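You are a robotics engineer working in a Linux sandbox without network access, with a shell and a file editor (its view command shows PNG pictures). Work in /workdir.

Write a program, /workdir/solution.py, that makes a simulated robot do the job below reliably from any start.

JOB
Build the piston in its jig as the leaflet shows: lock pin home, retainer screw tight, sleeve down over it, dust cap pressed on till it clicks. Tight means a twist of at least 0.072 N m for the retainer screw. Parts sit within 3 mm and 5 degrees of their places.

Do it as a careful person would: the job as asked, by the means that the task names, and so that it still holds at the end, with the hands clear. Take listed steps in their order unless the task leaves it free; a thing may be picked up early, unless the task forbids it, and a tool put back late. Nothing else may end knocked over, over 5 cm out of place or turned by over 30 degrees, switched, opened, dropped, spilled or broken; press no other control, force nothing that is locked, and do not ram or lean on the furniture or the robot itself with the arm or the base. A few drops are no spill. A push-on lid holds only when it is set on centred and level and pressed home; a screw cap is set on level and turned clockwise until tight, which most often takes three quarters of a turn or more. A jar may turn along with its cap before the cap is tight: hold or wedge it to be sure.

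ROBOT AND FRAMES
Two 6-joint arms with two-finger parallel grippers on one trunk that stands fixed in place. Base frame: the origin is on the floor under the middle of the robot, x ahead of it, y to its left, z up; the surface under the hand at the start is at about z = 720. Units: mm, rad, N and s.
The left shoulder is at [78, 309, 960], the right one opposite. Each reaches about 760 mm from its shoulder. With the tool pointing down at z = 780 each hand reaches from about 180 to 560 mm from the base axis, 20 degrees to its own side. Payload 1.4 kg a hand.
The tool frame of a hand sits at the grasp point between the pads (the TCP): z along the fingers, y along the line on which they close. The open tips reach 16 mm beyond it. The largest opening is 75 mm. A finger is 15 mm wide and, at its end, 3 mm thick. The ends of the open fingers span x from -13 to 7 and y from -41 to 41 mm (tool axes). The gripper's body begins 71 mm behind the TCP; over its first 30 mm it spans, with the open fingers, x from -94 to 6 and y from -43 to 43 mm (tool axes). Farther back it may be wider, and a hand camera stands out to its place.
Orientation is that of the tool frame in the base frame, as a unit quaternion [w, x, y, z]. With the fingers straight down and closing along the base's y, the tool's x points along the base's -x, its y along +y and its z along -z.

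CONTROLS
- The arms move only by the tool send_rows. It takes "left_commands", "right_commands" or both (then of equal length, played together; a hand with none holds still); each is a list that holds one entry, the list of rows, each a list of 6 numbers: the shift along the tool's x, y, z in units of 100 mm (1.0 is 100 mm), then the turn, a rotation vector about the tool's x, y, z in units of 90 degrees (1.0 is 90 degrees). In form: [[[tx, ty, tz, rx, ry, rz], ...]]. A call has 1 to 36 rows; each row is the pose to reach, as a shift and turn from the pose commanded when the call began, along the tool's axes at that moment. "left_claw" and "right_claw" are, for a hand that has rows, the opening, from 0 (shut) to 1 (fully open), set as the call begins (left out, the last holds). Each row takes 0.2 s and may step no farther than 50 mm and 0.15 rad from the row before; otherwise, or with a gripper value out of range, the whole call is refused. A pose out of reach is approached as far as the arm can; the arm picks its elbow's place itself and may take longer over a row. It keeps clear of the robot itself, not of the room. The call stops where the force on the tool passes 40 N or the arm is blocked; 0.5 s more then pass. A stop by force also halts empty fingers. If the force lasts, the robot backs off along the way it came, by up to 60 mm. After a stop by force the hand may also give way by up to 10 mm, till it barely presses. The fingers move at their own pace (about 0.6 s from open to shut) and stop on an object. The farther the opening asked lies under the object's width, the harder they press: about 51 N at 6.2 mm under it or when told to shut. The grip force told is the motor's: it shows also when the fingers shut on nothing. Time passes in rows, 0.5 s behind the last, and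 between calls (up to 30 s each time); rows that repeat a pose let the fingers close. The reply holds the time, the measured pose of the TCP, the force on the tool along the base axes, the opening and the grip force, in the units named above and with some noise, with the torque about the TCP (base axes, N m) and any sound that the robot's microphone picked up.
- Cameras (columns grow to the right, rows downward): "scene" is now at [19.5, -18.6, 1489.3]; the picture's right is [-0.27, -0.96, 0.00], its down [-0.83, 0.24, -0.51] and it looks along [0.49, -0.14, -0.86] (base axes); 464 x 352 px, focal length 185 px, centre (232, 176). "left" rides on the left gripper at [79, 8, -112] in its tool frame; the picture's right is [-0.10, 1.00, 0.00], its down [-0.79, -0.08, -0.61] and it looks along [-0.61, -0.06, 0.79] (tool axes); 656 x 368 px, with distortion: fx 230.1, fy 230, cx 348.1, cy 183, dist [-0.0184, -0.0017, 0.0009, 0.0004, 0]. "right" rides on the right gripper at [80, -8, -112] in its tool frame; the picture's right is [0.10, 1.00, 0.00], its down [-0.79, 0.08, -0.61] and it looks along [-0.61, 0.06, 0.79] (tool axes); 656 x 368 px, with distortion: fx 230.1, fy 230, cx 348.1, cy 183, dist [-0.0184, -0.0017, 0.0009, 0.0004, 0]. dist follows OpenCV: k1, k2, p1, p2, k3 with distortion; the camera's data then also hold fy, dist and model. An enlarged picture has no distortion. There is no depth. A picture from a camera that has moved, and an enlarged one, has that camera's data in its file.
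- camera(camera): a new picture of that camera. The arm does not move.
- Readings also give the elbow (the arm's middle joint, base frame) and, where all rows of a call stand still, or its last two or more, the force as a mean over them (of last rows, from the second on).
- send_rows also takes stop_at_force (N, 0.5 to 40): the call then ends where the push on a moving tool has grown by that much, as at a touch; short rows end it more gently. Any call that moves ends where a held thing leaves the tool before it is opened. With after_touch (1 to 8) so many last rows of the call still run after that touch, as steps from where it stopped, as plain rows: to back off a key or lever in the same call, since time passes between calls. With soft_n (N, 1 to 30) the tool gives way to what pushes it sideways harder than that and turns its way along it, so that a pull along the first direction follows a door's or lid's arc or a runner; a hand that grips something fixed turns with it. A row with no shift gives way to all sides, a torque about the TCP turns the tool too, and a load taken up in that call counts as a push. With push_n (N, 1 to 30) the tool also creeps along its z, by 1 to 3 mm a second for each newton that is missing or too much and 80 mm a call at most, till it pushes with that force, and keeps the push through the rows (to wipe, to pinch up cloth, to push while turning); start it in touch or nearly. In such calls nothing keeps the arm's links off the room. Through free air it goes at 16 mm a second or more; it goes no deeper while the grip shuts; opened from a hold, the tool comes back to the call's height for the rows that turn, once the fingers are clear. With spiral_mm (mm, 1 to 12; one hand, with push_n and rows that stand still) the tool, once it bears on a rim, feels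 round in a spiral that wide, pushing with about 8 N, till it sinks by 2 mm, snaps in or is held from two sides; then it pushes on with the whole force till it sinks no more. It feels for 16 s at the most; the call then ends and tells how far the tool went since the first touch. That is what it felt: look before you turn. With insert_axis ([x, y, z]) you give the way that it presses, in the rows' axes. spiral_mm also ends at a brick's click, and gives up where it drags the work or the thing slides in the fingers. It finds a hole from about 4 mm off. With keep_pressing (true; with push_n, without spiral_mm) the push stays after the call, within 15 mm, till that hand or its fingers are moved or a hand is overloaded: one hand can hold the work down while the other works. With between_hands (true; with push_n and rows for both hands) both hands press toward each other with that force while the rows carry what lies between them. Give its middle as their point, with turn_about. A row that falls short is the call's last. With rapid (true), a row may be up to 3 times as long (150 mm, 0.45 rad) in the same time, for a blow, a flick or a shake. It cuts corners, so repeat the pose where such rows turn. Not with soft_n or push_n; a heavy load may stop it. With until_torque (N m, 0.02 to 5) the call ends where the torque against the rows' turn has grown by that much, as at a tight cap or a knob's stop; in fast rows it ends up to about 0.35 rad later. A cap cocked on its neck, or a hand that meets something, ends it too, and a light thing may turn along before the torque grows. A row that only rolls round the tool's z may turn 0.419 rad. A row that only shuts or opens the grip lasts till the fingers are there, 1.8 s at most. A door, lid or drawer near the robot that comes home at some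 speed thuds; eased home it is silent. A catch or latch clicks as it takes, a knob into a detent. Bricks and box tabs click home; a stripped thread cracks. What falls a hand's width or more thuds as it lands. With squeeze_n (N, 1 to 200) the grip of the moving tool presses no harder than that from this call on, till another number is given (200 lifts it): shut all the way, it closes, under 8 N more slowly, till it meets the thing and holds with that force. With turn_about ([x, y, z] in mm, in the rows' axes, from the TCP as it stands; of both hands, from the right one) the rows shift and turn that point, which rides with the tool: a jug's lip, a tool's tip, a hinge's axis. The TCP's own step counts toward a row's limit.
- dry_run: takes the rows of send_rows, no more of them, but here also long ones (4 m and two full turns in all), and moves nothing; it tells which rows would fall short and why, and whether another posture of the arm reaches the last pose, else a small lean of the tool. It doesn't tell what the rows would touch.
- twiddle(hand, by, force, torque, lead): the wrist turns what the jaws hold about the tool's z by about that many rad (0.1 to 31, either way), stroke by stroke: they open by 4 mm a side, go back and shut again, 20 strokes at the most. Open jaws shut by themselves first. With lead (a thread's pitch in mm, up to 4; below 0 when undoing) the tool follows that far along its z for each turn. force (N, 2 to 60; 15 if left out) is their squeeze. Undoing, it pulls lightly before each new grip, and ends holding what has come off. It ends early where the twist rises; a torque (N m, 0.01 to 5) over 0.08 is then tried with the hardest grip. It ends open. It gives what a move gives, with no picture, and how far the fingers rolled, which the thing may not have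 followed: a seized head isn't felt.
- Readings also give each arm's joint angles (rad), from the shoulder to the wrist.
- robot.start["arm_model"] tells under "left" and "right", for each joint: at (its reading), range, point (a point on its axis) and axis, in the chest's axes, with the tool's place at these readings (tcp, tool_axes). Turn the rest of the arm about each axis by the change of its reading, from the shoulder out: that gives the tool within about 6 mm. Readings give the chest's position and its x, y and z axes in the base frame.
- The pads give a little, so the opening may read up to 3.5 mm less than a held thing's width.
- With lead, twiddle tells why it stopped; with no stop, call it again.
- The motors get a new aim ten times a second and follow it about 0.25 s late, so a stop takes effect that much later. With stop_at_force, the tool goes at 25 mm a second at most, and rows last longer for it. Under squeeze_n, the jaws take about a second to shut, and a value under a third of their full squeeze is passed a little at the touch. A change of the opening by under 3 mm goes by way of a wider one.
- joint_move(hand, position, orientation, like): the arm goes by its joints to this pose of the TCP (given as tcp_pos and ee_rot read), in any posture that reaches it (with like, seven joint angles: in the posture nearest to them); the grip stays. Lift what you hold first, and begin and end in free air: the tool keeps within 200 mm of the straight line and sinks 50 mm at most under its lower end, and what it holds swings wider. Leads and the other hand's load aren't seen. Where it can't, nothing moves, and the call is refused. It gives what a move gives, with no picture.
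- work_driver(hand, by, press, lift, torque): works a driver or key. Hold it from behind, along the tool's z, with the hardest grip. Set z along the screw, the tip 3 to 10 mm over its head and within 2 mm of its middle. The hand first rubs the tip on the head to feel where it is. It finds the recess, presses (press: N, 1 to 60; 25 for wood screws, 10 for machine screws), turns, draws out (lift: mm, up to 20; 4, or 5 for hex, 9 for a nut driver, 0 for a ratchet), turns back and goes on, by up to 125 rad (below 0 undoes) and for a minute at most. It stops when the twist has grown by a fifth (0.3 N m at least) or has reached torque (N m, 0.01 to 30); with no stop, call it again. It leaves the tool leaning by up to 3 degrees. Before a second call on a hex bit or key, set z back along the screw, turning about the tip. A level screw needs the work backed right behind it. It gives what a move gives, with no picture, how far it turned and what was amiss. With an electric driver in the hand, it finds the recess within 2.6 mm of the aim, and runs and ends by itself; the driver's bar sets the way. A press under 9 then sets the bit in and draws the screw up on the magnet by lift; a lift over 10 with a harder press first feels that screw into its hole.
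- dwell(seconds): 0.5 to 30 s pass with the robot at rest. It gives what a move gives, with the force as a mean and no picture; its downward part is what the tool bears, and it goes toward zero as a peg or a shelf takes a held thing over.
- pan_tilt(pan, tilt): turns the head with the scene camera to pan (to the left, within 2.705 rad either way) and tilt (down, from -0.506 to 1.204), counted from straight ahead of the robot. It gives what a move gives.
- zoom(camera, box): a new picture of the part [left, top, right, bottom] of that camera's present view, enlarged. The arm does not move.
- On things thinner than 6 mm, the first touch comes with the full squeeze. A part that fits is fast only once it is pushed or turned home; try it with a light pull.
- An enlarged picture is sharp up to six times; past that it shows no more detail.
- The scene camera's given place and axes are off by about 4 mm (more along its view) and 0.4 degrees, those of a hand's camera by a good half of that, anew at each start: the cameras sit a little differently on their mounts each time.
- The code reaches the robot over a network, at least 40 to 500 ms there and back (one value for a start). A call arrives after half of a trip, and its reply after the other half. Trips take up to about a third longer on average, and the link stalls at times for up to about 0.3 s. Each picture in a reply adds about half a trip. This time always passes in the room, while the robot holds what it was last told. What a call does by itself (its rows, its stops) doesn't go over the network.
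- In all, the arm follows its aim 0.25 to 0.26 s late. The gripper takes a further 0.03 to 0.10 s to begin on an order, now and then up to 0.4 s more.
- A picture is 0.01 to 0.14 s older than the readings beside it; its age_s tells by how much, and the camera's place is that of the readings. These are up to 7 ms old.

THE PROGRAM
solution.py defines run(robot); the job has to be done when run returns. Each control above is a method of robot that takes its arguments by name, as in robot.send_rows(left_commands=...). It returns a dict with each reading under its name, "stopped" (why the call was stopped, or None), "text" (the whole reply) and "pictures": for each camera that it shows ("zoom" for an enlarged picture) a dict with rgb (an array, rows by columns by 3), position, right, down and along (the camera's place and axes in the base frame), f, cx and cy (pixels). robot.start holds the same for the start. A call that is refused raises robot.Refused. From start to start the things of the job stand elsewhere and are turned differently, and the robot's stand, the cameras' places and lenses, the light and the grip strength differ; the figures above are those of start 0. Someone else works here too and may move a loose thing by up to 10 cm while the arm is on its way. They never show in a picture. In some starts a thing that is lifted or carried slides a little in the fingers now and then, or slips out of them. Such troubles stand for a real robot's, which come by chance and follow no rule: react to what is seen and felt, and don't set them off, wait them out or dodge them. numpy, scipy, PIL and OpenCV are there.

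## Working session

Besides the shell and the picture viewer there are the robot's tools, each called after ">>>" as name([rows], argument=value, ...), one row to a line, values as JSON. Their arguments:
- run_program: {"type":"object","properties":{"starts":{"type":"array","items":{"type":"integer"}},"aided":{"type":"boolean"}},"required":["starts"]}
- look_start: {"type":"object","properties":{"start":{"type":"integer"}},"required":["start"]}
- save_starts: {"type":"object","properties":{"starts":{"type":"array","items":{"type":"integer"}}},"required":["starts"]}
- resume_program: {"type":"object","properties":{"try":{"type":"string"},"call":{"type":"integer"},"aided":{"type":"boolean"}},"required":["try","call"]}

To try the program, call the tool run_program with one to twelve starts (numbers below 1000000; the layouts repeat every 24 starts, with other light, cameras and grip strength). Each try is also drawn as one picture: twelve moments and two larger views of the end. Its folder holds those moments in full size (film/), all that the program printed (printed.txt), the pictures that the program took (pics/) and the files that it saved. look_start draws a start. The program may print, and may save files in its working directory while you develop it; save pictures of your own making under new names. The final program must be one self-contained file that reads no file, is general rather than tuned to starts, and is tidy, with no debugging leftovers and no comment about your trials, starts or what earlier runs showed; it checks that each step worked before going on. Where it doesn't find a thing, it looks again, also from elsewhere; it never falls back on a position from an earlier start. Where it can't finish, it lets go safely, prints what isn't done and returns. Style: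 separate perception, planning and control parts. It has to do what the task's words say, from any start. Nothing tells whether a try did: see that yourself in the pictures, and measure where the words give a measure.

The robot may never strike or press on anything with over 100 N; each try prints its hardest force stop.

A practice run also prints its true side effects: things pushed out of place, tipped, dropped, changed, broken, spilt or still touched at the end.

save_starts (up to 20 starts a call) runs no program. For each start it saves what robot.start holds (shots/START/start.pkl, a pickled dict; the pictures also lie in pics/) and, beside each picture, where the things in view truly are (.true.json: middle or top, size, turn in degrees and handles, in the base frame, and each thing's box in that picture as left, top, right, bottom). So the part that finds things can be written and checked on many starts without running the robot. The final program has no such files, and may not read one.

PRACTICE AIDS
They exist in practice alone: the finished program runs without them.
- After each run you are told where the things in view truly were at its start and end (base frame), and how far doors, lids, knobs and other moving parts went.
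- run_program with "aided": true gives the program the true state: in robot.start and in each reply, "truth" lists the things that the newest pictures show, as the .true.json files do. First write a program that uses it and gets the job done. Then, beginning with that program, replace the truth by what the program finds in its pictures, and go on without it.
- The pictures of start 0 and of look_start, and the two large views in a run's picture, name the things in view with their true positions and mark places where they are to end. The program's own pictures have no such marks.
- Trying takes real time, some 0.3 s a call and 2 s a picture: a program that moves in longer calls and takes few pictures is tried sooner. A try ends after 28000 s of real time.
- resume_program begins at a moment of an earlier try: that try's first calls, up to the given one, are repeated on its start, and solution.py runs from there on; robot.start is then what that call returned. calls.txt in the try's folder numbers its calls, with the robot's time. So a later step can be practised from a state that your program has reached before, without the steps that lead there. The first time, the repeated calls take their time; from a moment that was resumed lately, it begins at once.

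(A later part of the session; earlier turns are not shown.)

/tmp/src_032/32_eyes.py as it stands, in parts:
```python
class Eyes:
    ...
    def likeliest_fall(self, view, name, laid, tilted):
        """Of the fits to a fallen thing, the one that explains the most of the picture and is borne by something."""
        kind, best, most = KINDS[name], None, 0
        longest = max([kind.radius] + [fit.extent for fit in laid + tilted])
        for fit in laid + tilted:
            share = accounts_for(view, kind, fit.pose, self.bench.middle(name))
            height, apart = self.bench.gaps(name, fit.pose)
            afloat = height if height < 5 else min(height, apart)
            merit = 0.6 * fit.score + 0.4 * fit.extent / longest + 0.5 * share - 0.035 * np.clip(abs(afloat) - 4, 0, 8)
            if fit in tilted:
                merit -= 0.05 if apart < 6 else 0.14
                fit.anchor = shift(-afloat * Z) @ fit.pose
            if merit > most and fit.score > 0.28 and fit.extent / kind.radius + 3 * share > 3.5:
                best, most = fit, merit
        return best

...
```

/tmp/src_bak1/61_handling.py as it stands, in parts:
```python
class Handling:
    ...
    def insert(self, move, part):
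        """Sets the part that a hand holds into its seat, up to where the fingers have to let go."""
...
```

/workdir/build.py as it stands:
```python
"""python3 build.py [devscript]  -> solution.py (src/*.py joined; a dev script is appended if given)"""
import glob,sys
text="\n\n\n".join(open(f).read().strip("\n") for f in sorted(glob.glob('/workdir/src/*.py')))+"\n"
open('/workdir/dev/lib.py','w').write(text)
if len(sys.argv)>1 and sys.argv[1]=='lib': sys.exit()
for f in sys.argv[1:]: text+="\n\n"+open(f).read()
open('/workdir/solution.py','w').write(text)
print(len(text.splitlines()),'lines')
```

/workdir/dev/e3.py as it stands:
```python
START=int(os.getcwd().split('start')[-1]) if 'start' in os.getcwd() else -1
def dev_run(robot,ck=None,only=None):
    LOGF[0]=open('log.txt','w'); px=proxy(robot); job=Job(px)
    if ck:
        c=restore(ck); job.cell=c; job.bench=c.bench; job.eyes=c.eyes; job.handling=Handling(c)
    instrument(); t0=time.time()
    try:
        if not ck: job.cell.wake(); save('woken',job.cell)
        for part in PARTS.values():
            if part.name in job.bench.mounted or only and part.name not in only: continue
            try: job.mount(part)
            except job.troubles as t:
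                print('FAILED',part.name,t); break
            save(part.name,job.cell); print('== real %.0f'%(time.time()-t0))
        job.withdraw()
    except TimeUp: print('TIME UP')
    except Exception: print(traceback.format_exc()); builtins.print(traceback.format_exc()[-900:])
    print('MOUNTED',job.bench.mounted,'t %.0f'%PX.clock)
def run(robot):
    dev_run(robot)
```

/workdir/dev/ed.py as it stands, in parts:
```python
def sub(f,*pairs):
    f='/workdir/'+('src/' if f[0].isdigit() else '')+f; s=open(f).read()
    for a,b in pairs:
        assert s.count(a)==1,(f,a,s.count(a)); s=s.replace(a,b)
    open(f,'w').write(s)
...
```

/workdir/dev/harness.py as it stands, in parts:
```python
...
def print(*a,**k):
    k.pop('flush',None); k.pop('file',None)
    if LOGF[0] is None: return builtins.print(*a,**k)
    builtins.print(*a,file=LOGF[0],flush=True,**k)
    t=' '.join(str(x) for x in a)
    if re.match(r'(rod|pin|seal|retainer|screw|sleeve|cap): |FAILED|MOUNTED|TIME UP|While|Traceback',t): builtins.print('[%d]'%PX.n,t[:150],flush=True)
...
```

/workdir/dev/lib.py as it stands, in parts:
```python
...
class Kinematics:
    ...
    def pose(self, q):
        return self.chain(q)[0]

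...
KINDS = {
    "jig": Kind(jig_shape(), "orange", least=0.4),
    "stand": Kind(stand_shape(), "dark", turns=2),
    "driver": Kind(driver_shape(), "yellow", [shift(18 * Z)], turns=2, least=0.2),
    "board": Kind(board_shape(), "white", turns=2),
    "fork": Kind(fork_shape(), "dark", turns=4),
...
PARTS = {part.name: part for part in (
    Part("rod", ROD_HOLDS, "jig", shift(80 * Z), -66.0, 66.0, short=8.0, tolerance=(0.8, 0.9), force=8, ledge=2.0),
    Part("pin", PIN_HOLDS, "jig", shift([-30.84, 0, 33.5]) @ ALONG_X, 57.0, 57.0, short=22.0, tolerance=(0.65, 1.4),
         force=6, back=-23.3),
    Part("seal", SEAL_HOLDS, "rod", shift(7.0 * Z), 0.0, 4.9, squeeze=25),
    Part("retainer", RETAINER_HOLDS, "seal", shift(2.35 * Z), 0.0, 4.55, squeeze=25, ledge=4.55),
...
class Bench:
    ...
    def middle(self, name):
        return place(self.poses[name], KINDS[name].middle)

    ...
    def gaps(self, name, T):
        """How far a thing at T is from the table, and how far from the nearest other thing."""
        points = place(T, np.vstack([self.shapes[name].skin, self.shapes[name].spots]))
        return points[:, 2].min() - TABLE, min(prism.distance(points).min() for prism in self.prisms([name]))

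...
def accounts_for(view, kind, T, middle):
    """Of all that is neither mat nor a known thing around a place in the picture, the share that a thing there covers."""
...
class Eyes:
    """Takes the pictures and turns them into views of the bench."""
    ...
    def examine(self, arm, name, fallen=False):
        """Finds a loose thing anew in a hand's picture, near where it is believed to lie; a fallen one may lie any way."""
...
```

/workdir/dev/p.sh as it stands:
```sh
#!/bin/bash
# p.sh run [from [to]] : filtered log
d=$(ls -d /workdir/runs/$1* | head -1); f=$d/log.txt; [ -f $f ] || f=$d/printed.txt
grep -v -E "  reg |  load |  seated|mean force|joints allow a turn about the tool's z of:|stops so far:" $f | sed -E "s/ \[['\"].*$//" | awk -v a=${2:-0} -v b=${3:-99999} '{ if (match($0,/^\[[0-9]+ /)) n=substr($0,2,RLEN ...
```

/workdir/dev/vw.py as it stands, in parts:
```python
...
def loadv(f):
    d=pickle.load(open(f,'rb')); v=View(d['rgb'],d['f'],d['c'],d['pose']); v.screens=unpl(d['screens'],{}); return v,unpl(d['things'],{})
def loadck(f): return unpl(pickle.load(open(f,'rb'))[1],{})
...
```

```bash
cd /workdir/dev; cat > t50.py <<'EOF'
"""laid against tilted fits on all saved views of fallen things"""
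from vw import *
import sys,lib
def lf(self, view, name, laid, tilted):
    kind=KINDS[name]; longest = max([kind.radius] + [fit.extent for fit in laid + tilted]); out={}
    for fit in laid + tilted:
        share = accounts_for(view, kind, fit.pose, self.bench.middle(name))
        height, apart = self.bench.gaps(name, fit.pose)
        afloat = height if height < 5 else min(height, apart)
        merit = 0.6 * fit.score + 0.4 * fit.extent / longest + 0.5 * share - 0.035 * np.clip(abs(afloat) - 4, 0, 8)
        k='T' if fit in tilted else 'L'
        if fit.score > 0.28 and fit.extent / kind.radius + 3 * share > 3.5 and merit>out.get(k,[0])[0]: out[k]=[merit,fit.score,apart,fit.pose[2,2]]
    print('   ',{k:np.round(v,2).tolist() for k,v in out.items()})
Eyes.likeliest_fall=lf
for f in sorted(glob.glob('/workdir/runs/03*/v/*_st_*')+glob.glob('/workdir/runs/028*/v/*_st_*'))[int(sys.argv[1])::2]:
    run=f.split('/')[3]; name=f.split('_st_')[1].split('_')[0]
    try:
        c=loadck(f'/workdir/runs/{run}/ck_woken.pkl'); v,th=loadv(f)
    except Exception as x: print(run,'no',x); continue
    e=c.eyes; b=c.bench; kind=KINDS[name]
    b.shapes.update({n:k.shape for n,k in KINDS.items()})
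    for n in PARTS: b.poses.pop(n,None)
    for s,T in v.screens:
        for n,k in KINDS.items():
            if s is k.shape: b.poses[n]=T
    if not th: continue
    b.poses[name]=th[0][1]; e.look=lambda *a: v; e.take_in=lambda *a: None
    print(run,f.split('/')[-1],end='')
    try: e.examine(c.arms[1],name,fallen=True)
    except Exception as x: print(' err',x)
EOF
cd /workdir; python3 build.py lib; cd dev; (timeout 500 python3 t50.py 0 > /tmp/o0.txt & timeout 500 python3 t50.py 1 > /tmp/o1.txt; wait); cat /tmp/o0.txt /tmp/o1.txt | grep -v "{}" | sort
```

```text
028_start1 109_c326_st_screw_r.pkl    {'L': [1.28, 0.66, 64.41, 1.0], 'T': [1.28, 0.66, 62.62, 1.0]}
028_start10 005_c68_st_rod_r.pkl    {'L': [1.19, 0.54, 6.59, 0.27], 'T': [1.2, 0.56, 7.24, 0.23]}
028_start10 012_c100_st_rod_r.pkl    {'L': [1.19, 0.49, 77.37, 0.26], 'T': [1.19, 0.48, 77.38, 0.26]}
028_start10 015_c117_st_rod_l.pkl    {'L': [1.24, 0.58, 77.19, 0.26], 'T': [1.24, 0.58, 77.18, 0.26]}
028_start10 018_c133_st_rod_r.pkl    {'L': [1.18, 0.47, 77.45, 0.26], 'T': [1.05, 0.47, 76.97, 0.21]}
028_start10 023_c158_st_rod_l.pkl    {'L': [1.16, 0.52, 43.6, 0.25], 'T': [1.18, 0.52, 42.28, 0.2]}
028_start10 202_c728_st_sleeve_r.pkl    {'L': [0.93, 0.61, 173.16, 0.02], 'T': [1.17, 0.61, 175.57, 0.1]}
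028_start2 068_c248_st_seal_r.pkl    {'L': [0.75, 0.36, -5.99, -1.0], 'T': [1.25, 0.65, 2.13, 0.91]}
028_start2 075_c275_st_seal_l.pkl    {'L': [1.31, 0.69, 115.73, -1.0], 'T': [1.31, 0.69, 115.73, -1.0]}
028_start2 082_c311_st_seal_l.pkl    {'L': [1.26, 0.61, 114.78, 1.0], 'T': [1.24, 0.62, 114.73, 1.0]}
028_start2 089_c350_st_seal_l.pkl    {'L': [1.24, 0.64, 122.39, -1.0], 'T': [1.32, 0.69, 122.76, -1.0]}
028_start2 096_c382_st_seal_l.pkl    {'L': [1.15, 0.6, 119.29, 1.0], 'T': [1.23, 0.64, 119.31, 1.0]}
028_start2 102_c414_st_seal_l.pkl    {'L': [0.94, 0.59, 133.75, -1.0], 'T': [1.25, 0.62, 133.58, 0.99]}
028_start2 110_c451_st_seal_l.pkl    {'L': [1.02, 0.66, 125.93, -1.0], 'T': [1.07, 0.66, 126.42, -0.99]}
028_start2 119_c486_st_seal_l.pkl    {'L': [1.05, 0.74, 127.5, 1.0], 'T': [0.99, 0.62, 126.97, -0.99]}
028_start2 125_c507_st_seal_l.pkl    {'L': [0.96, 0.53, 127.27, -1.0], 'T': [1.12, 0.65, 127.72, -0.99]}
028_start2 132_c546_st_seal_l.pkl    {'L': [1.11, 0.7, 126.37, -1.0], 'T': [1.16, 0.72, 126.34, -1.0]}
028_start2 140_c575_st_seal_l.pkl    {'L': [0.96, 0.6, 126.09, 1.0], 'T': [0.94, 0.51, 126.01, 0.97]}
028_start2 143_c587_st_seal_l.pkl    {'L': [1.08, 0.78, 126.43, 1.0], 'T': [0.99, 0.65, 126.09, -0.99]}
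028_start2 152_c623_st_seal_l.pkl    {'L': [0.83, 0.58, 127.84, -1.0], 'T': [1.02, 0.68, 127.81, -1.0]}
028_start2 159_c652_st_seal_l.pkl    {'L': [0.99, 0.64, 132.83, 1.0], 'T': [0.98, 0.65, 131.25, -0.98]}
028_start2 167_c684_st_seal_l.pkl    {'L': [0.8, 0.5, 128.12, 1.0], 'T': [1.04, 0.7, 128.56, -1.0]}
028_start2 175_c713_st_seal_l.pkl    {'L': [1.04, 0.74, 125.84, 1.0], 'T': [0.83, 0.61, 125.17, 0.97]}
028_start2 182_c739_st_seal_l.pkl    {'L': [0.72, 0.45, 130.54, 1.0], 'T': [1.03, 0.69, 130.97, -1.0]}
028_start2 190_c774_st_seal_l.pkl    {'L': [1.01, 0.67, 128.31, 1.0], 'T': [0.81, 0.67, 127.23, -0.99]}
028_start2 197_c804_st_seal_l.pkl    {'L': [0.66, 0.44, 128.68, 1.0], 'T': [1.04, 0.7, 128.74, -1.0]}
028_start2 205_c836_st_seal_l.pkl    {'L': [1.04, 0.73, 54.09, 1.0], 'T': [0.76, 0.67, 51.19, -0.99]}
028_start2 212_c869_st_seal_l.pkl    {'L': [0.83, 0.49, 48.57, 1.0], 'T': [0.97, 0.65, 46.88, -0.98]}
028_start2 248_c1041_st_cap_r.pkl    {'L': [1.05, 0.48, 0.08, -1.0], 'T': [1.24, 0.57, 3.37, -0.99]}
028_start2 255_c1058_st_cap_r.pkl    {'L': [0.88, 0.36, -2.85, -1.0], 'T': [1.24, 0.57, 2.12, -0.99]}
028_start2 265_c1098_st_cap_l.pkl    {'L': [0.92, 0.46, -3.4, 1.0], 'T': [1.07, 0.55, -3.74, 0.98]}
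028_start2 272_c1122_st_cap_l.pkl    {'L': [0.85, 0.39, 36.7, -1.0]}
028_start4 028_c147_st_pin_r.pkl    {'T': [0.97, 0.38, 5.59, -0.18]}
028_start4 032_c169_st_pin_r.pkl    {'T': [0.93, 0.35, 8.78, 0.27]}
028_start4 095_c350_st_retainer_r.pkl    {'T': [1.25, 0.58, 0.17, 0.88]}
030_start25 124_c366_st_screw_r.pkl    {'L': [1.0, 0.56, -2.4, 0.17], 'T': [1.1, 0.58, -0.81, 0.27]}
030_start25 126_c375_st_screw_r.pkl    {'L': [0.88, 0.39, 0.49, 0.17], 'T': [0.97, 0.43, -0.85, 0.19]}
030_start25 128_c384_st_screw_r.pkl    {'L': [1.16, 0.57, 1.42, 0.17], 'T': [1.2, 0.52, 4.18, 0.48]}
030_start25 130_c393_st_screw_r.pkl    {'L': [0.91, 0.44, -1.74, 0.17], 'T': [1.06, 0.54, -1.32, 0.26]}
030_start25 132_c402_st_screw_r.pkl    {'L': [0.96, 0.48, -1.91, 0.17], 'T': [1.07, 0.55, -1.58, 0.27]}
030_start26 174_c572_st_sleeve_l.pkl    {'L': [0.7, 0.36, 165.51, -1.0], 'T': [1.18, 0.51, 159.55, -0.99]}
030_start26 178_c583_st_sleeve_l.pkl    {'L': [0.71, 0.3, 165.38, 1.0], 'T': [1.17, 0.46, 166.5, 0.99]}
030_start27 138_c521_st_sleeve_l.pkl    {'T': [1.2, 0.51, 208.1, 0.98]}
030_start27 141_c533_st_sleeve_r.pkl    {'L': [1.2, 0.7, 206.08, -1.0], 'T': [1.22, 0.53, 198.99, 0.97]}
030_start27 144_c545_st_sleeve_l.pkl    {'L': [1.2, 0.53, 207.29, 1.0], 'T': [1.23, 0.55, 209.16, 0.99]}
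030_start27 148_c558_st_sleeve_r.pkl    {'L': [1.19, 0.74, 206.17, -1.0], 'T': [1.24, 0.57, 201.43, 0.98]}
030_start27 157_c597_st_sleeve_r.pkl    {'L': [1.27, 0.62, 72.79, 0.04], 'T': [1.27, 0.62, 72.84, 0.04]}
030_start32 173_c600_st_sleeve_r.pkl    {'L': [1.32, 0.7, 14.92, 1.0], 'T': [0.82, 0.44, 18.7, -0.98]}
030_start32 175_c609_st_sleeve_r.pkl    {'L': [1.29, 0.65, 14.48, 1.0], 'T': [0.75, 0.32, 22.17, 0.94]}
030_start32 181_c636_st_sleeve_r.pkl    {'T': [1.17, 0.45, 34.63, 0.05]}
031_start48 239_c602_st_retainer_r.pkl    {'L': [1.24, 0.58, 0.35, 1.0], 'T': [1.25, 0.58, 0.17, 1.0]}
031_start55 038_c159_st_pin_r.pkl    {'L': [1.15, 0.47, 33.77, -0.1], 'T': [1.19, 0.5, 34.01, -0.15]}
031_start55 048_c203_st_pin_r.pkl    {'T': [1.21, 0.52, 50.64, -0.14]}
031_start57 036_c153_st_pin_r.pkl    {'L': [0.67, 0.34, 39.89, -0.1], 'T': [1.21, 0.52, 39.29, -0.2]}
031_start57 041_c186_st_pin_r.pkl    {'T': [1.25, 0.62, 19.34, 0.14]}
031_start57 049_c223_st_pin_l.pkl    {'L': [1.2, 0.51, 85.29, -0.11]}
031_start57 062_c262_st_pin_r.pkl    {'L': [1.02, 0.42, -4.95, -0.11], 'T': [1.19, 0.5, 4.19, 0.11]}
032_start13 148_c540_st_sleeve_l.pkl    {'L': [1.18, 0.49, 140.97, 1.0], 'T': [1.19, 0.48, 140.55, 1.0]}
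032_start14 104_c327_st_screw_r.pkl    {'L': [1.16, 0.58, 63.25, 0.17], 'T': [1.29, 0.71, 61.14, 0.35]}
032_start15 146_c405_st_screw_r.pkl    {'L': [1.1, 0.52, 81.81, 0.17], 'T': [1.14, 0.46, 84.3, 0.78]}
032_start15 151_c454_st_screw_r.pkl    {'L': [1.08, 0.48, 13.06, 0.17], 'T': [1.19, 0.56, 13.73, 0.33]}
```

```bash
cd /workdir; python3 - <<'EOF'
import sys; sys.path.insert(0,'dev')
from ed import *
sub('32_eyes.py',("merit -= 0.05 if apart < 6 else 0.14","merit -= 0.05 if apart < 6 else 0.2"))
EOF
W=175 X="line_up|line [lr]" dev/p.sh 032_start17 | sed -n '1,400p' | awk '/choose pin/{f=1} /checkpoint pin/{f=0} f' | cut -c1-160
```

```text
[88 247s] choose pin right hold 0 LAY cost 6.9 spare 18 skew 0 tilt 15 slope 0 | tilt 16 slope 0
[91 264s] examine pin right  0.48 at [ 479.19 -171.92  729.48] [-0.97 -0.23 -0.1 ] moved [-0.51 -0.17  0.  ] turn [-0.01  0.03  0.17] dz -1.1 scores [0.48 0.48]
[94 270s] refine pin score 0.42 seen 1.00 moved [0.19 0.66 0.  ] turn [-0.11  0.43  0.08] dz 1.0
[96 275s] advance (-0.3,) off [ 1.07 -0.02 -0.63] rot [ 0.02 -0.23 -0.25]
[97 278s] jaws r 0 -> 20.8
[104 298s] jaws r 40.5 -> 40.8
[105 300s] choose pin left hold 0 seat cost 4.3 spare 18 skew 0 tilt 16 slope 0 | tilt 21 slope 0
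[107 312s] jaws l 75.0 -> 75.0
[109 317s] examine pin left  0.47 at [301.62 138.   729.47] [-0.01 -0.99 -0.11] moved [ 1.62 -2.    0.  ] turn [ 0.18  0.   -0.49] dz 0.5 scores [0.47 0.46]
[112 324s] refine pin score 0.51 seen 1.00 moved [-0.13 -0.26  0.  ] turn [-0.32 -0.    0.04] dz 0.5
[114 330s] advance (-0.3,) off [-0.96  0.95 -0.06] rot [0.06 0.04 0.01]
[115 332s] jaws l 0 -> 20.8
[123 361s] measure pin tip [  3.31  -2.99 -73.61] axis [ 2.66 -0.72] spin -0.4
[132 379s] measure pin tip [  0.6   -4.43 -61.33] axis [ 1.47 -2.01] spin -0.5
[133 386s] advance (1.0,) off [-2.96  2.58 -1.64] rot [-0.59  1.8  -0.97]
[134 389s] advance (3.0,) off [-2.87  2.79 -2.07] rot [-0.89  2.16 -0.89]
[139 390s] measure pin tip [  1.99   2.14 -55.93] axis [ 1.94 -1.09] spin -0.9
[145 399s] measure pin tip [ 11.28   5.61 -70.42] axis [1.34 0.66] spin 0.7
[151 409s] measure pin tip [ -1.91  -6.77 -60.86] axis [-0.3  -1.55] spin 0.1
[156 417s] measure pin tip [ -0.2   -5.91 -62.22] axis [ 0.48 -1.39] spin -0.3
[157 424s] advance (1.0,) off [-2.76  1.57 -0.23] rot [-0.38  0.6  -0.24]
[158 426s] advance (3.0,) off [-2.68  1.93 -1.05] rot [-0.81  1.13 -0.1 ]
[163 427s] measure pin tip [  1.31   1.51 -55.34] axis [ 1.32 -0.29] spin -0.8
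[170 443s] measure pin tip [  8.8    4.54 -69.69] axis [0.59 0.22] spin 0.9
[179 461s] measure pin tip [  0.91  -5.76 -61.31] axis [-0.09 -0.82] spin 0.1
[180 467s] advance (1.0,) off [-2.52  1.08 -1.41] rot [0.07 0.01 0.23]
[181 470s] advance (3.0,) off [-2.27  1.43 -1.7 ] rot [-0.02  0.18  0.21]
[186 471s] measure pin tip [  1.42   0.65 -55.38] axis [0.12 0.17] spin -0.2
[187 477s]   lean F 0.0 off [-2.66  0.65 -0.61] rot [-0.05  0.19 -0.23] read [-2.2  2.7  0.9]
[188 479s]   lean F 0.0 off [-2.65  0.53 -0.56] rot [ 0.4   0.37 -0.29] read [-2.8  2.6  0.7]
[189 482s]   lean F 0.0 off [-0.49  0.21 -0.7 ] rot [ 0.29  0.36 -0.06] read [-1.5  0.9  0.4]
[190 484s]   lean F 0.0 off [-0.58  0.    0.23] rot [-0.04  0.23  0.01] read [-3.8  3.5  0.5]
[191 486s]   lean F 0.0 off [-2.91  0.53 -0.16] rot [ 0.11  0.22 -0.14] read [-2.5  3.1  0.1]
[192 488s]   lean F 0.0 off [-1.43 -0.55  0.14] rot [ 0.09  0.15 -0.12] read [-3.9  3.  -0.2]
[192 488s] feed None left 0.4
[197 489s] measure pin tip [  0.77  -1.43 -21.94] axis [ 1.27 -0.69] spin 0.2
[199 497s] jaws l 32.5 -> 32.8
[204 500s] inspect pin score 0.42 edges 0.49 worst 0.46 col 0.93 [  1.81  -0.57 -22.12  -0.95  -1.42   0.13] misfit [22.12  1.9   1.71]
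[204 500s] push right cost 7.2 z [ 0.78  0.01 -0.62] y [-0.55  0.49 -0.68] lever [1.51]
[206 513s] jaws r 0 -> 0.1
[213 532s]   lean F 0.0 off [-1.18  0.81 -2.  ] rot [ 0.46  0.15 -0.23] read [ 0.6  2.6 -1.8]
[214 534s]   lean F 0.0 off [-1.99 -0.27 -1.93] rot [0.06 0.36 0.32] read [-1.3 -0.7 -0.1]
[215 537s]   lean F 0.0 off [-1.57  0.32 -0.55] rot [-0.28  0.11  0.47] read [-3.  -2.6  1. ]
[216 539s]   lean F 0.0 off [-2.51  0.39 -2.58] rot [-0.25  0.73  0.6 ] read [-0.6 -0.4  1. ]
[217 541s]   lean F 0.0 off [-2.04 -0.65 -0.6 ] rot [-0.25  0.28  0.4 ] read [-1.2 -1.1  1. ]
[218 543s]   lean F 0.0 off [0.3  1.86 1.08] rot [ 0.16 -0.16  0.24] read [-1.4 -1.3  0.9]
[219 545s]   lean F 0.0 off [-3.63  0.04 -3.37] rot [-0.49  0.9   0.71] read [-2.8 -1.8  2.2]
[220 547s]   lean F 0.0 off [-4.81  0.2  -2.88] rot [-0.3   0.88  0.61] read [-2.5 -0.6  1.1]
[221 549s]   lean F 1.2 off [-2.77 -0.09 -2.41] rot [-0.39  0.8   0.6 ] read [-4.4 -0.9  0.7]
[222 553s]   lean F 2.1 off [-2.55 -0.93 -1.86] rot [-0.74  0.55  0.58] read [-4.9 -0.2 -1.1]
[223 556s]   lean F 2.4 off [-2.35 -0.88 -1.3 ] rot [-0.71  0.36  0.44] read [-5.7  0.3 -2.1]
[224 560s]   lean F 2.0 off [-3.8  -0.89 -1.73] rot [-0.73  0.46  0.5 ] read [-5.1  0.1 -0.3]
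[225 564s]   lean F 3.1 off [-3.13 -1.06 -1.1 ] rot [-0.86  0.29  0.59] read [-7.4  0.3 -2. ]
[226 568s]   lean F 4.1 off [-2.68 -0.85 -0.53] rot [-0.7   0.11  0.52] read [-9.1 -1.1 -2.8]
[227 571s]   lean F 5.2 off [-2.38 -0.66  0.06] rot [-0.74  0.01  0.64] read [-9.7 -2.4 -1.7]
[228 575s]   lean F 5.3 off [-2.42 -0.24  0.27] rot [-0.66 -0.08  0.65] read [-10.4  -2.7  -2. ]
[228 575s] feed None left 1.4
[235 588s] inspect pin score 0.44 edges 0.55 worst 0.52 col 0.84 [ 0.15  0.18 -0.26 -2.02  0.33  0.14] misfit [0.26 0.24 2.04]
```

```bash
cd /workdir; python3 build.py dev/harness.py dev/e3.py; rm -rf /tmp/src_033; cp -r src /tmp/src_033
```

```text
2991 lines
```

>>> run_program(starts=[18,19,20,21,22,23], aided=false)

```text
start 18: the program ran to its end; ended at 2665 s after 839 calls; force stops 0; side effects: none; picture: runs/033_start18/film.png
truly, at the start (base frame, mm): piston rod middle [236.0, 280.0, 741.0], turned -167.0 degrees; lock pin middle [328.0, 65.0, 729.0], turned -121.0 degrees; cup seal middle [327.0, -125.0, 745.0], turned -94.0 degrees; cup retainer middle [321.0, -205.0, 745.0], turned -94.0 degrees; flanged sleeve middle [464.0, 301.0, 746.0], turned 65.0 degrees; dust cap middle [585.0, 21.0, 730.0], turned 110.0 degrees; white seal board middle [325.0, -150.0, 733.0], turned -94.0 degrees; piston fork middle [530.0, 200.0, 758.0], turned -90.0 degrees; electric cross screwdriver middle [549.0, -250.0, 879.0], turned -90.0 degrees; way bar (green end pushed in: it drives in; red: o middle [544.0, -250.0, 828.0], slid to 5.0 (shut -5.0, open 5.0); electric cross screwdriver shaft middle [550.0, -250.0, 775.0], turned to -0.0 degrees (shut 0.0, open 360.0)
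truly, at the end (base frame, mm): piston rod middle [471.0, 0.0, 773.0], turned -90.0 degrees; lock pin middle [454.0, 0.0, 753.0], turned -90.0 degrees; cup seal middle [470.0, 0.0, 810.0], turned -61.0 degrees; cup retainer middle [470.0, 0.0, 813.0], turned -91.0 degrees; flanged sleeve middle [470.0, 1.0, 804.0], turned -9.0 degrees; dust cap middle [470.0, 1.0, 835.0], turned 119.0 degrees; electric cross screwdriver middle [549.0, -250.0, 879.0], turned -90.0 degrees; way bar (green end pushed in: it drives in; red: o middle [544.0, -250.0, 828.0], slid to 5.0 (shut -5.0, open 5.0); white seal board middle [325.0, -150.0, 733.0], turned -94.0 degrees; electric cross screwdriver shaft middle [550.0, -250.0, 775.0], turned to -0.0 degrees (shut 0.0, open 360.0)
truly, parts that move: way bar (green end pushed in: it drives in; red: o slides from -5 (shut) to 5 (open) mm: 5 at the start, 5 to 5 on the way, 5 at the end; electric cross screwdriver shaft turns from 0 (shut) to 360 (open) degrees: -0 at the start, -0 to -0 on the way, -0 at the end
[69] rod: the rod is not to be found
[93] rod: the rod is not to be found
[114] rod: the rod is not to be found
[139] rod: the rod is not to be found
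[196] rod: the rod is not to be found
[839] MOUNTED ['jig', 'rod', 'pin', 'seal', 'retainer', 'screw', 'sleeve', 'cap'] t 2665

start 19: the program ran to its end; ended at 1470 s after 705 calls; force stops 0; side effects: none; picture: runs/033_start19/film.png
truly, at the start (base frame, mm): piston rod middle [567.0, 43.0, 741.0], turned 23.0 degrees; lock pin middle [351.0, 173.0, 729.0], turned 132.0 degrees; cup seal middle [325.0, -256.0, 745.0], turned -118.0 degrees; cup retainer middle [288.0, -327.0, 745.0], turned -118.0 degrees; flanged sleeve middle [347.0, -16.0, 746.0], turned -177.0 degrees; retainer screw middle [449.0, -348.0, 728.0], turned 115.0 degrees; dust cap middle [493.0, 226.0, 730.0], turned -95.0 degrees; white seal board middle [313.0, -279.0, 733.0], turned -118.0 degrees; piston fork middle [530.0, 100.0, 758.0], turned -90.0 degrees; electric cross screwdriver middle [549.0, -350.0, 879.0], turned -90.0 degrees; way bar (green end pushed in: it drives in; red: o middle [544.0, -350.0, 828.0], slid to 5.0 (shut -5.0, open 5.0); electric cross screwdriver shaft middle [550.0, -350.0, 775.0], turned to -0.0 degrees (shut 0.0, open 360.0)
truly, at the end (base frame, mm): piston rod middle [470.0, -99.0, 773.0], turned -92.0 degrees; lock pin middle [455.0, -99.0, 753.0], turned -90.0 degrees; cup seal middle [470.0, -99.0, 810.0], turned -125.0 degrees; cup retainer middle [470.0, -99.0, 813.0], turned -51.0 degrees; flanged sleeve middle [470.0, -99.0, 804.0], turned 156.0 degrees; retainer screw middle [470.0, -99.0, 813.0], turned 62.0 degrees; dust cap middle [470.0, -99.0, 835.0], turned -136.0 degrees; white seal board middle [313.0, -279.0, 733.0], turned -118.0 degrees; electric cross screwdriver middle [549.0, -350.0,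 879.0], turned -90.0 degrees; way bar (green end pushed in: it drives in; red: o middle [544.0, -350.0, 828.0], slid to 5.0 (shut -5.0, open 5.0); electric cross screwdriver shaft middle [550.0, -350.0, 775.0], turned to -0.0 degrees (shut 0.0, open 360.0)
truly, parts that move: way bar (green end pushed in: it drives in; red: o slides from -5 (shut) to 5 (open) mm: 5 at the start, 5 to 5 on the way, 5 at the end; electric cross screwdriver shaft turns from 0 (shut) to 360 (open) degrees: -0 at the start, -0 to -0 on the way, -0 at the end
[705] MOUNTED ['jig', 'rod', 'pin', 'seal', 'retainer', 'screw', 'sleeve', 'cap'] t 1470

start 20: the program ran to its end; ended at 1389 s after 631 calls; force stops 0; side effects: none; picture: runs/033_start20/film.png
truly, at the start (base frame, mm): piston rod middle [555.0, 38.0, 741.0], turned -75.0 degrees; lock pin middle [333.0, 25.0, 729.0], turned -151.0 degrees; cup seal middle [371.0, -220.0, 745.0], turned -80.0 degrees; cup retainer middle [385.0, -299.0, 745.0], turned -80.0 degrees; flanged sleeve middle [618.0, 83.0, 746.0], turned 56.0 degrees; dust cap middle [489.0, 365.0, 730.0], turned 93.0 degrees; white seal board middle [375.0, -245.0, 733.0], turned -80.0 degrees; piston fork middle [530.0, 200.0, 758.0], turned -90.0 degrees; electric cross screwdriver middle [549.0, -250.0, 879.0], turned -90.0 degrees; way bar (green end pushed in: it drives in; red: o middle [544.0, -250.0, 828.0], slid to 5.0 (shut -5.0, open 5.0); electric cross screwdriver shaft middle [550.0, -250.0, 775.0], turned to -0.0 degrees (shut 0.0, open 360.0)
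truly, at the end (base frame, mm): piston rod middle [471.0, 0.0, 773.0], turned 90.0 degrees; lock pin middle [455.0, 0.0, 753.0], turned -90.0 degrees; cup seal middle [470.0, 1.0, 810.0], turned -54.0 degrees; cup retainer middle [470.0, 0.0, 813.0], turned -38.0 degrees; flanged sleeve middle [470.0, 0.0, 804.0], turned 36.0 degrees; dust cap middle [470.0, 0.0, 835.0], turned 42.0 degrees; white seal board middle [375.0, -245.0, 733.0], turned -80.0 degrees; electric cross screwdriver middle [549.0, -250.0, 879.0], turned -90.0 degrees; way bar (green end pushed in: it drives in; red: o middle [544.0, -250.0, 828.0], slid to 5.0 (shut -5.0, open 5.0); electric cross screwdriver shaft middle [550.0, -250.0, 775.0], turned to -0.0 degrees (shut 0.0, open 360.0); piston fork middle [530.0, 200.0, 758.0], turned -90.0 degrees
truly, parts that move: way bar (green end pushed in: it drives in; red: o slides from -5 (shut) to 5 (open) mm: 5 at the start, 5 to 5 on the way, 5 at the end; electric cross screwdriver shaft turns from 0 (shut) to 360 (open) degrees: -0 at the start, -0 to -0 on the way, -0 at the end
[631] MOUNTED ['jig', 'rod', 'pin', 'seal', 'retainer', 'screw', 'sleeve', 'cap'] t 1389

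start 21: the program ran to its end; ended at 1672 s after 703 calls; force stops 0; side effects: none; picture: runs/033_start21/film.png
truly, at the start (base frame, mm): piston rod middle [512.0, -125.0, 741.0], turned 54.0 degrees; lock pin middle [467.0, 114.0, 729.0], turned 128.0 degrees; cup seal middle [363.0, -227.0, 745.0], turned -128.0 degrees; cup retainer middle [314.0, -290.0, 745.0], turned -128.0 degrees; flanged sleeve middle [523.0, 364.0, 746.0], turned 10.0 degrees; retainer screw middle [333.0, 170.0, 728.0], turned -56.0 degrees; dust cap middle [595.0, 20.0, 730.0], turned 146.0 degrees; white seal board middle [348.0, -247.0, 733.0], turned -128.0 degrees; electric cross screwdriver middle [549.0, -250.0, 879.0], turned -90.0 degrees; way bar (green end pushed in: it drives in; red: o middle [544.0, -250.0, 828.0], slid to 5.0 (shut -5.0, open 5.0); piston fork middle [530.0, 200.0, 758.0], turned -90.0 degrees; electric cross screwdriver shaft middle [550.0, -250.0, 775.0], turned to -0.0 degrees (shut 0.0, open 360.0)
truly, at the end (base frame, mm): piston rod middle [470.0, 0.0, 773.0], turned -92.0 degrees; lock pin middle [455.0, 0.0, 753.0], turned -91.0 degrees; cup seal middle [470.0, 0.0, 810.0], turned -107.0 degrees; cup retainer middle [470.0, 0.0, 813.0], turned -55.0 degrees; flanged sleeve middle [470.0, 0.0, 804.0], turned -39.0 degrees; retainer screw middle [470.0, 0.0, 813.0], turned -153.0 degrees; dust cap middle [470.0, 0.0, 835.0], turned 132.0 degrees; white seal board middle [348.0, -247.0, 733.0], turned -128.0 degrees; electric cross screwdriver middle [549.0, -250.0, 879.0], turned -90.0 degrees; way bar (green end pushed in: it drives in; red: o middle [544.0, -250.0, 828.0], slid to 5.0 (shut -5.0, open 5.0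); electric cross screwdriver shaft middle [550.0, -250.0, 775.0], turned to -0.0 degrees (shut 0.0, open 360.0); piston fork middle [530.0, 200.0, 758.0], turned -90.0 degrees
truly, parts that move: way bar (green end pushed in: it drives in; red: o slides from -5 (shut) to 5 (open) mm: 5 at the start, 5 to 5 on the way, 5 at the end; electric cross screwdriver shaft turns from 0 (shut) to 360 (open) degrees: -0 at the start, -0 to -0 on the way, -0 at the end
[703] MOUNTED ['jig', 'rod', 'pin', 'seal', 'retainer', 'screw', 'sleeve', 'cap'] t 1672

start 22: the program ran to its end; ended at 2054 s after 884 calls; force stops 0; side effects: none; picture: runs/033_start22/film.png
truly, at the start (base frame, mm): piston rod middle [579.0, -190.0, 741.0], turned 110.0 degrees; lock pin middle [310.0, 222.0, 729.0], turned -151.0 degrees; cup seal middle [341.0, -255.0, 745.0], turned -119.0 degrees; cup retainer middle [302.0, -325.0, 745.0], turned -119.0 degrees; flanged sleeve middle [336.0, 85.0, 746.0], turned 68.0 degrees; retainer screw middle [393.0, 1.0, 728.0], turned 167.0 degrees; dust cap middle [674.0, 220.0, 730.0], turned 7.0 degrees; white seal board middle [329.0, -277.0, 733.0], turned -119.0 degrees; electric cross screwdriver middle [549.0, -350.0, 879.0], turned -90.0 degrees; way bar (green end pushed in: it drives in; red: o middle [544.0, -350.0, 828.0], slid to 5.0 (shut -5.0, open 5.0); electric cross screwdriver shaft middle [550.0, -350.0, 775.0], turned to -0.0 degrees (shut 0.0, open 360.0); piston fork middle [530.0, 100.0, 758.0], turned -90.0 degrees
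truly, at the end (base frame, mm): piston rod middle [470.0, -100.0, 773.0], turned 88.0 degrees; lock pin middle [455.0, -100.0, 753.0], turned -90.0 degrees; cup seal middle [470.0, -100.0, 810.0], turned -115.0 degrees; flanged sleeve middle [469.0, -100.0, 804.0], turned 79.0 degrees; retainer screw middle [470.0, -100.0, 813.0], turned 67.0 degrees; dust cap middle [469.0, -100.0, 835.0], turned -34.0 degrees; white seal board middle [329.0, -277.0, 733.0], turned -119.0 degrees; electric cross screwdriver middle [549.0, -350.0, 879.0], turned -90.0 degrees; way bar (green end pushed in: it drives in; red: o middle [544.0, -350.0, 828.0], slid to 5.0 (shut -5.0, open 5.0); electric cross screwdriver shaft middle [550.0, -350.0, 775.0], turned to -0.0 degrees (shut 0.0, open 360.0)
truly, parts that move: way bar (green end pushed in: it drives in; red: o slides from -5 (shut) to 5 (open) mm: 5 at the start, 5 to 5 on the way, 5 at the end; electric cross screwdriver shaft turns from 0 (shut) to 360 (open) degrees: -0 at the start, -0 to -0 on the way, -0 at the end
[357] pin: no free way for the left arm
[884] MOUNTED ['jig', 'rod', 'pin', 'seal', 'retainer', 'screw', 'sleeve', 'cap'] t 2054

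start 23: the program ran to its end; ended at 1745 s after 699 calls; force stops 0; side effects: none; picture: runs/033_start23/film.png
truly, at the start (base frame, mm): piston rod middle [625.0, -58.0, 741.0], turned 169.0 degrees; lock pin middle [415.0, 133.0, 729.0], turned 27.0 degrees; cup seal middle [444.0, -320.0, 745.0], turned -81.0 degrees; cup retainer middle [456.0, -399.0, 745.0], turned -81.0 degrees; flanged sleeve middle [395.0, -35.0, 746.0], turned -44.0 degrees; retainer screw middle [357.0, -378.0, 728.0], turned 5.0 degrees; dust cap middle [497.0, 242.0, 730.0], turned -172.0 degrees; white seal board middle [448.0, -344.0, 733.0], turned -81.0 degrees; electric cross screwdriver middle [599.0, -400.0, 879.0], turned -90.0 degrees; piston fork middle [580.0, 50.0, 758.0], turned -90.0 degrees; way bar (green end pushed in: it drives in; red: o middle [594.0, -400.0, 828.0], slid to 5.0 (shut -5.0, open 5.0); electric cross screwdriver shaft middle [600.0, -400.0, 775.0], turned to -0.0 degrees (shut 0.0, open 360.0)
truly, at the end (base frame, mm): piston rod middle [520.0, -150.0, 773.0], turned 88.0 degrees; lock pin middle [505.0, -150.0, 753.0], turned -91.0 degrees; cup seal middle [520.0, -150.0, 810.0], turned -69.0 degrees; cup retainer middle [520.0, -151.0, 813.0], turned -65.0 degrees; flanged sleeve middle [520.0, -150.0, 804.0], turned -64.0 degrees; retainer screw middle [520.0, -150.0, 813.0], turned -35.0 degrees; dust cap middle [520.0, -150.0, 835.0], turned 160.0 degrees; white seal board middle [448.0, -344.0, 733.0], turned -81.0 degrees; electric cross screwdriver middle [599.0, -400.0, 879.0], turned -90.0 degrees; way bar (green end pushed in: it drives in; red: o middle [594.0, -400.0, 828.0], slid to 5.0 (shut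 -5.0, open 5.0); electric cross screwdriver shaft middle [600.0, -400.0, 775.0], turned to -0.0 degrees (shut 0.0, open 360.0)
truly, parts that move: way bar (green end pushed in: it drives in; red: o slides from -5 (shut) to 5 (open) mm: 5 at the start, 5 to 5 on the way, 5 at the end; electric cross screwdriver shaft turns from 0 (shut) to 360 (open) degrees: -0 at the start, -0 to -0 on the way, -0 at the end
[699] MOUNTED ['jig', 'rod', 'pin', 'seal', 'retainer', 'screw', 'sleeve', 'cap'] t 1745
```

```bash
cd /workdir; W=230 X="line_up|lean|line [lr]" dev/p.sh 033_start18 0 260 | head -120
```

```text
[12 6s] survey {'jig': [469.0, -2.0, 759.0], 'stand': [554.0, -252.0, 754.0], 'driver': [552.0, -251.0, 842.0], 'board': [329.0, -152.0, 726.0], 'fork': [535.0, 197.0, 757.0], 'rest': [421.0, 157.0, 722.0], 'cap': [588.0, 19.0, 72
== checkpoint woken call 49 t 161 cpu 24
[55 161s] likely rod []
[57 170s] likely rod [[596.0, -107.0, 739.0], [623.0, -88.0, 741.0]]
[59 178s] examine rod right {'fallen': True} None at [ 596.44 -106.56  738.7 ] [-0.24  0.96  0.1 ] moved [0. 0. 0.] turn [0. 0. 0.] dz -0.1 scores [0.11 0.11 0.1  0.24 0.12 0.13 0.13 0.28]
[62 201s] likely rod []
[64 209s] likely rod [[257.0, 256.0, 747.0], [262.0, 294.0, 739.0]]
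[67 221s] examine rod left {'fallen': True} None at [256.9  255.57 747.19] [ 0.49 -0.82  0.28] moved [0. 0. 0.] turn [0. 0. 0.] dz 0.1 scores [0.28 0.27 0.26 0.28 0.26 0.26 0.25 0.28]
[69 239s] likely rod []
rod: the rod is not to be found
[76 247s] likely rod []
[78 257s] likely rod [[319.0, -173.0, 751.0], [522.0, 276.0, 739.0], [352.0, -165.0, 753.0], [504.0, 309.0, 741.0], [320.0, -97.0, 750.0]]
[80 290s] examine rod right {'fallen': True} None at [ 318.67 -173.05  750.51] [-0.99 -0.03  0.15] moved [0. 0. 0.] turn [0. 0. 0.] dz -0.4 scores [0.19 0.2  0.21 0.21 0.25 0.22 0.21 0.22]
[83 313s] likely rod [[602.0, -235.0, 753.0], [571.0, -249.0, 739.0]]
[86 329s] likely rod [[278.0, -217.0, 753.0], [795.0, -64.0, 739.0], [763.0, -79.0, 751.0], [377.0, -137.0, 753.0], [373.0, -186.0, 753.0]]
[88 355s] examine rod right {'fallen': True} None at [ 278.16 -217.42  752.73] [-0.06 -0.99  0.08] moved [0. 0. 0.] turn [0. 0. 0.] dz -0.4 scores [0.37 0.18 0.16 0.17 0.19 0.21 0.2  0.25]
[91 376s] likely rod [[447.0, 328.0, 750.0], [492.0, 308.0, 741.0]]
[93 384s] examine rod left {'fallen': True} None at [447.14 328.16 750.49] [-0.97 -0.21  0.14] moved [0. 0. 0.] turn [0. 0. 0.] dz -0.0 scores [0.19 0.24 0.18 0.15 0.19 0.21 0.2  0.22]
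rod: the rod is not to be found
[100 400s] likely rod []
[102 412s] likely rod [[764.0, -66.0, 739.0], [741.0, -79.0, 751.0], [793.0, -51.0, 739.0], [710.0, -97.0, 747.0]]
[105 427s] likely rod [[611.0, -219.0, 741.0], [585.0, -206.0, 750.0]]
[108 444s] examine rod left {'fallen': True} None at [ 610.84 -218.55  741.33] [-0.63 -0.77  0.06] moved [0. 0. 0.] turn [0. 0. 0.] dz 0.6 scores [0.28 0.23 0.23 0.22 0.49 0.26 0.22 0.23]
[111 471s] likely rod []
[114 482s] likely rod []
rod: the rod is not to be found
[121 490s] likely rod []
[123 501s] likely rod [[321.0, -71.0, 750.0], [371.0, -145.0, 741.0], [298.0, -208.0, 750.0], [303.0, -142.0, 750.0], [342.0, -161.0, 739.0]]
[125 529s] examine rod right {'fallen': True} None at [321.1  -71.46 750.45] [-0.96 -0.19  0.18] moved [0. 0. 0.] turn [0. 0. 0.] dz -0.3 scores [0.2  0.16 0.2  0.15 0.19 0.21 0.18 0.2 ]
[127 550s] likely rod [[622.0, -255.0, 739.0], [612.0, -283.0, 741.0]]
[129 563s] likely rod [[791.0, -68.0, 739.0], [820.0, -49.0, 736.0], [747.0, -89.0, 751.0], [357.0, -95.0, 736.0], [314.0, -91.0, 736.0]]
[132 601s] likely rod [[661.0, 37.0, 739.0], [679.0, 97.0, 739.0], [691.0, 37.0, 751.0]]
[134 614s] examine rod left {'fallen': True} None at [661.29  36.67 739.29] [0.93 0.1  0.36] moved [0. 0. 0.] turn [0. 0. 0.] dz -0.3 scores [0.21 0.19 0.29 0.27 0.2  0.28 0.19 0.25]
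[136 630s] likely rod [[544.0, -455.0, 739.0], [594.0, -220.0, 753.0], [450.0, -402.0, 739.0], [534.0, -386.0, 750.0], [467.0, -368.0, 741.0]]
[139 664s] examine rod right {'fallen': True} None at [ 543.87 -454.58  739.06] [ 0.16 -0.96  0.23] moved [0. 0. 0.] turn [0. 0. 0.] dz 0.2 scores [0.08 0.08 0.08 0.08 0.07 0.08 0.08 0.08]
rod: the rod is not to be found
[146 680s] likely rod []
[148 698s] likely rod [[369.0, -218.0, 753.0], [372.0, -141.0, 741.0], [298.0, -212.0, 751.0], [304.0, -142.0, 751.0], [338.0, -72.0, 750.0]]
[150 733s] examine rod right {'fallen': True} None at [ 369.15 -217.79  753.01] [0.09 0.99 0.1 ] moved [0. 0. 0.] turn [0. 0. 0.] dz 0.1 scores [0.17 0.15 0.16 0.17 0.15 0.16 0.16 0.16]
[152 759s] likely rod [[565.0, -268.0, 739.0]]
[155 779s] likely rod [[295.0, -211.0, 751.0], [302.0, -80.0, 739.0], [380.0, -145.0, 753.0], [255.0, 185.0, 748.0], [339.0, -175.0, 739.0]]
[157 813s] examine rod right {'fallen': True} None at [ 295.23 -211.15  750.66] [-0.02 -0.99  0.14] moved [0. 0. 0.] turn [0. 0. 0.] dz -0.3 scores [0.18 0.18 0.2  0.19 0.19 0.24 0.19 0.25]
[160 836s] likely rod [[476.0, 330.0, 753.0], [494.0, 305.0, 741.0]]
[162 850s] examine rod left {'fallen': True} 0.37 at [470.99 308.43 757.87] [-0.4  -0.09  0.91] moved [ -4.53 -21.45   4.91] turn [66.24 37.21 11.12] dz -3.5 scores [0.17 0.22 0.2  0.22 0.18 0.2  0.2  0.21]
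[162 850s] choose rod left hold 0 seat cost 7.5 spare 17 skew 0 tilt 40 slope 1 | tilt 15 slope 0
[164 870s] examine rod left  0.29 at [476.52 310.37 735.82] [0.94 0.22 0.25] moved [  5.53   1.94 -22.05] turn [ 63.7   40.87 147.11] dz 4.4 scores [0.2  0.26 0.29 0.27 0.31]
[164 870s] choose rod left hold 0 seat cost 10.2 spare 17 skew 0 tilt -10 slope 9 | tilt 72 slope 0
[166 882s] examine rod left  None at [476.52 310.37 735.82] [0.94 0.22 0.25] moved [0. 0. 0.] turn [0. 0. 0.] dz -1.0 scores [0.18 0.17 0.23 0.19 0.17]
[173 893s] likely rod []
[175 904s] likely rod [[496.0, 302.0, 753.0], [470.0, 332.0, 739.0]]
[177 918s] examine rod left {'fallen': True} 0.35 at [474.56 304.33 759.15] [-0.06  0.24  0.97] moved [-20.94   2.44   6.32] turn [-46.83 -80.56  70.02] dz 3.5 scores [0.18 0.24 0.22 0.21 0.19 0.23 0.25 0.24]
[177 918s] choose rod left hold 0 seat cost 7.4 spare 17 skew 0 tilt 7 slope 6 | tilt 15 slope 0
[179 940s] examine rod left  0.29 at [467.32 289.37 759.15] [-0.11  0.21  0.97] moved [ -7.24 -14.96   0.  ] turn [ 0.39  1.51 19.49] dz -3.5 scores [0.29 0.25 0.24 0.23 0.23]
[179 940s] choose rod left hold 0 seat cost 7.5 spare 17 skew 0 tilt 8 slope 7 | tilt 15 slope 0
[181 948s] examine rod left  0.33 at [472.46 283.32 759.15] [-0.15  0.18  0.97] moved [ 5.14 -6.04  0.  ] turn [-0.59  0.56 17.16] dz -0.7 scores [0.33 0.16 0.19 0.13 0.14]
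[181 948s] choose rod left hold 0 seat cost 7.4 spare 17 skew 0 tilt 29 slope 2 | tilt 15 slope 0
[183 959s] examine rod left  None at [472.46 283.32 759.15] [-0.15  0.18  0.97] moved [0. 0. 0.] turn [0. 0. 0.] dz 0.8 scores [0.22 0.14 0.28 0.14 0.23]
[190 966s] likely rod []
[192 977s] likely rod []
[194 983s] likely rod [[239.0, 277.0, 739.0]]
[196 992s] examine rod left {'fallen': True} 0.53 at [239.45 277.86 741.38] [-0.97 -0.23  0.08] moved [0.18 0.87 1.97] turn [-44.4  -10.58   4.97] dz -0.5 scores [0.53 0.34 0.42 0.41 0.39 0.28 0.29 0.28]
rod: the rod is not to be found
[203 1010s] likely rod []
[205 1020s] likely rod [[238.0, 280.0, 741.0], [526.0, 157.0, 739.0], [511.0, 125.0, 752.0], [497.0, 165.0, 747.0]]
[207 1034s] examine rod left {'fallen': True} 0.57 at [238.81 278.77 741.38] [-0.97 -0.23  0.08] moved [ 0.36 -1.09  0.03] turn [-0.62 -3.34  1.28] dz 0.6 scores [0.57 0.27 0.43 0.42 0.33 0.27 0.36 0.38]
[207 1034s] choose rod left hold 1 LAY cost 8.4 spare 18 skew 0 tilt -34 slope 0 | tilt -34 slope 0
[209 1052s] examine rod left  0.55 at [238.65 277.56 741.38] [-0.97 -0.23  0.08] moved [-0.16 -1.22  0.  ] turn [-1.11 -0.61  0.39] dz 0.8 scores [0.55 0.54 0.26 0.29 0.31]
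[212 1062s] refine rod score 0.53 seen 1.00 moved [0.03 0.11 0.  ] turn [-0.43 -0.23 -0.4 ] dz -0.1
[214 1068s] advance (-0.3,) off [0.07 0.6  1.07] rot [ 0.02 -0.11 -0.16]
[215 1070s] advance (-0.3,) off [0.25 0.68 0.99] rot [ 0.04 -0.13 -0.09]
[216 1072s] jaws l 0 -> 11.5
[223 1089s] jaws l 30.2 -> 29.8
[224 1093s] choose rod left hold 0 seat cost 4.2 spare 17 skew 0 tilt -37 slope 0 | tilt 48 slope 0
[225 1096s] jaws l 75.0 -> 75.1
[228 1107s] examine rod left  0.52 at [338.12 283.41 741.38] [-0.49 -0.87  0.07] moved [-1.88  3.41  0.  ] turn [1.27 1.55 0.74] dz 1.7 scores [0.52 0.52 0.26 0.34 0.33]
[231 1118s] refine rod score 0.52 seen 1.00 moved [-0.3  -0.65  0.  ] turn [0.3  0.68 0.08] dz 1.0
[233 1124s] advance (-0.3,) off [ 0.88 -1.59  1.46] rot [-0.11 -0.2  -0.31]
[234 1127s] advance (-0.3,) off [-0.6  -0.35 -0.07] rot [ 0.28  0.16 -0.38]
[235 1129s] jaws l 0 -> 45.7
[243 1155s] measure rod tip [-3.15  5.29 77.07] axis [ 1.04 -0.76] spin 1.5
[250 1171s] measure rod tip [ 2.79  1.87 67.37] axis [-0.68 -2.32] spin 1.1
[258 1189s] measure rod tip [ 1.32 -0.33 69.27] axis [-0.15 -0.14] spin 0.4
[259 1195s] advance (1.0,) off [-0.79 -0.7   2.78] rot [0.29 0.4  0.31]
[260 1197s] advance (3.0,) off [-2.5  -0.99  1.09] rot [0.38 0.62 0.19]
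```

View /workdir/runs/033_start18/film.png

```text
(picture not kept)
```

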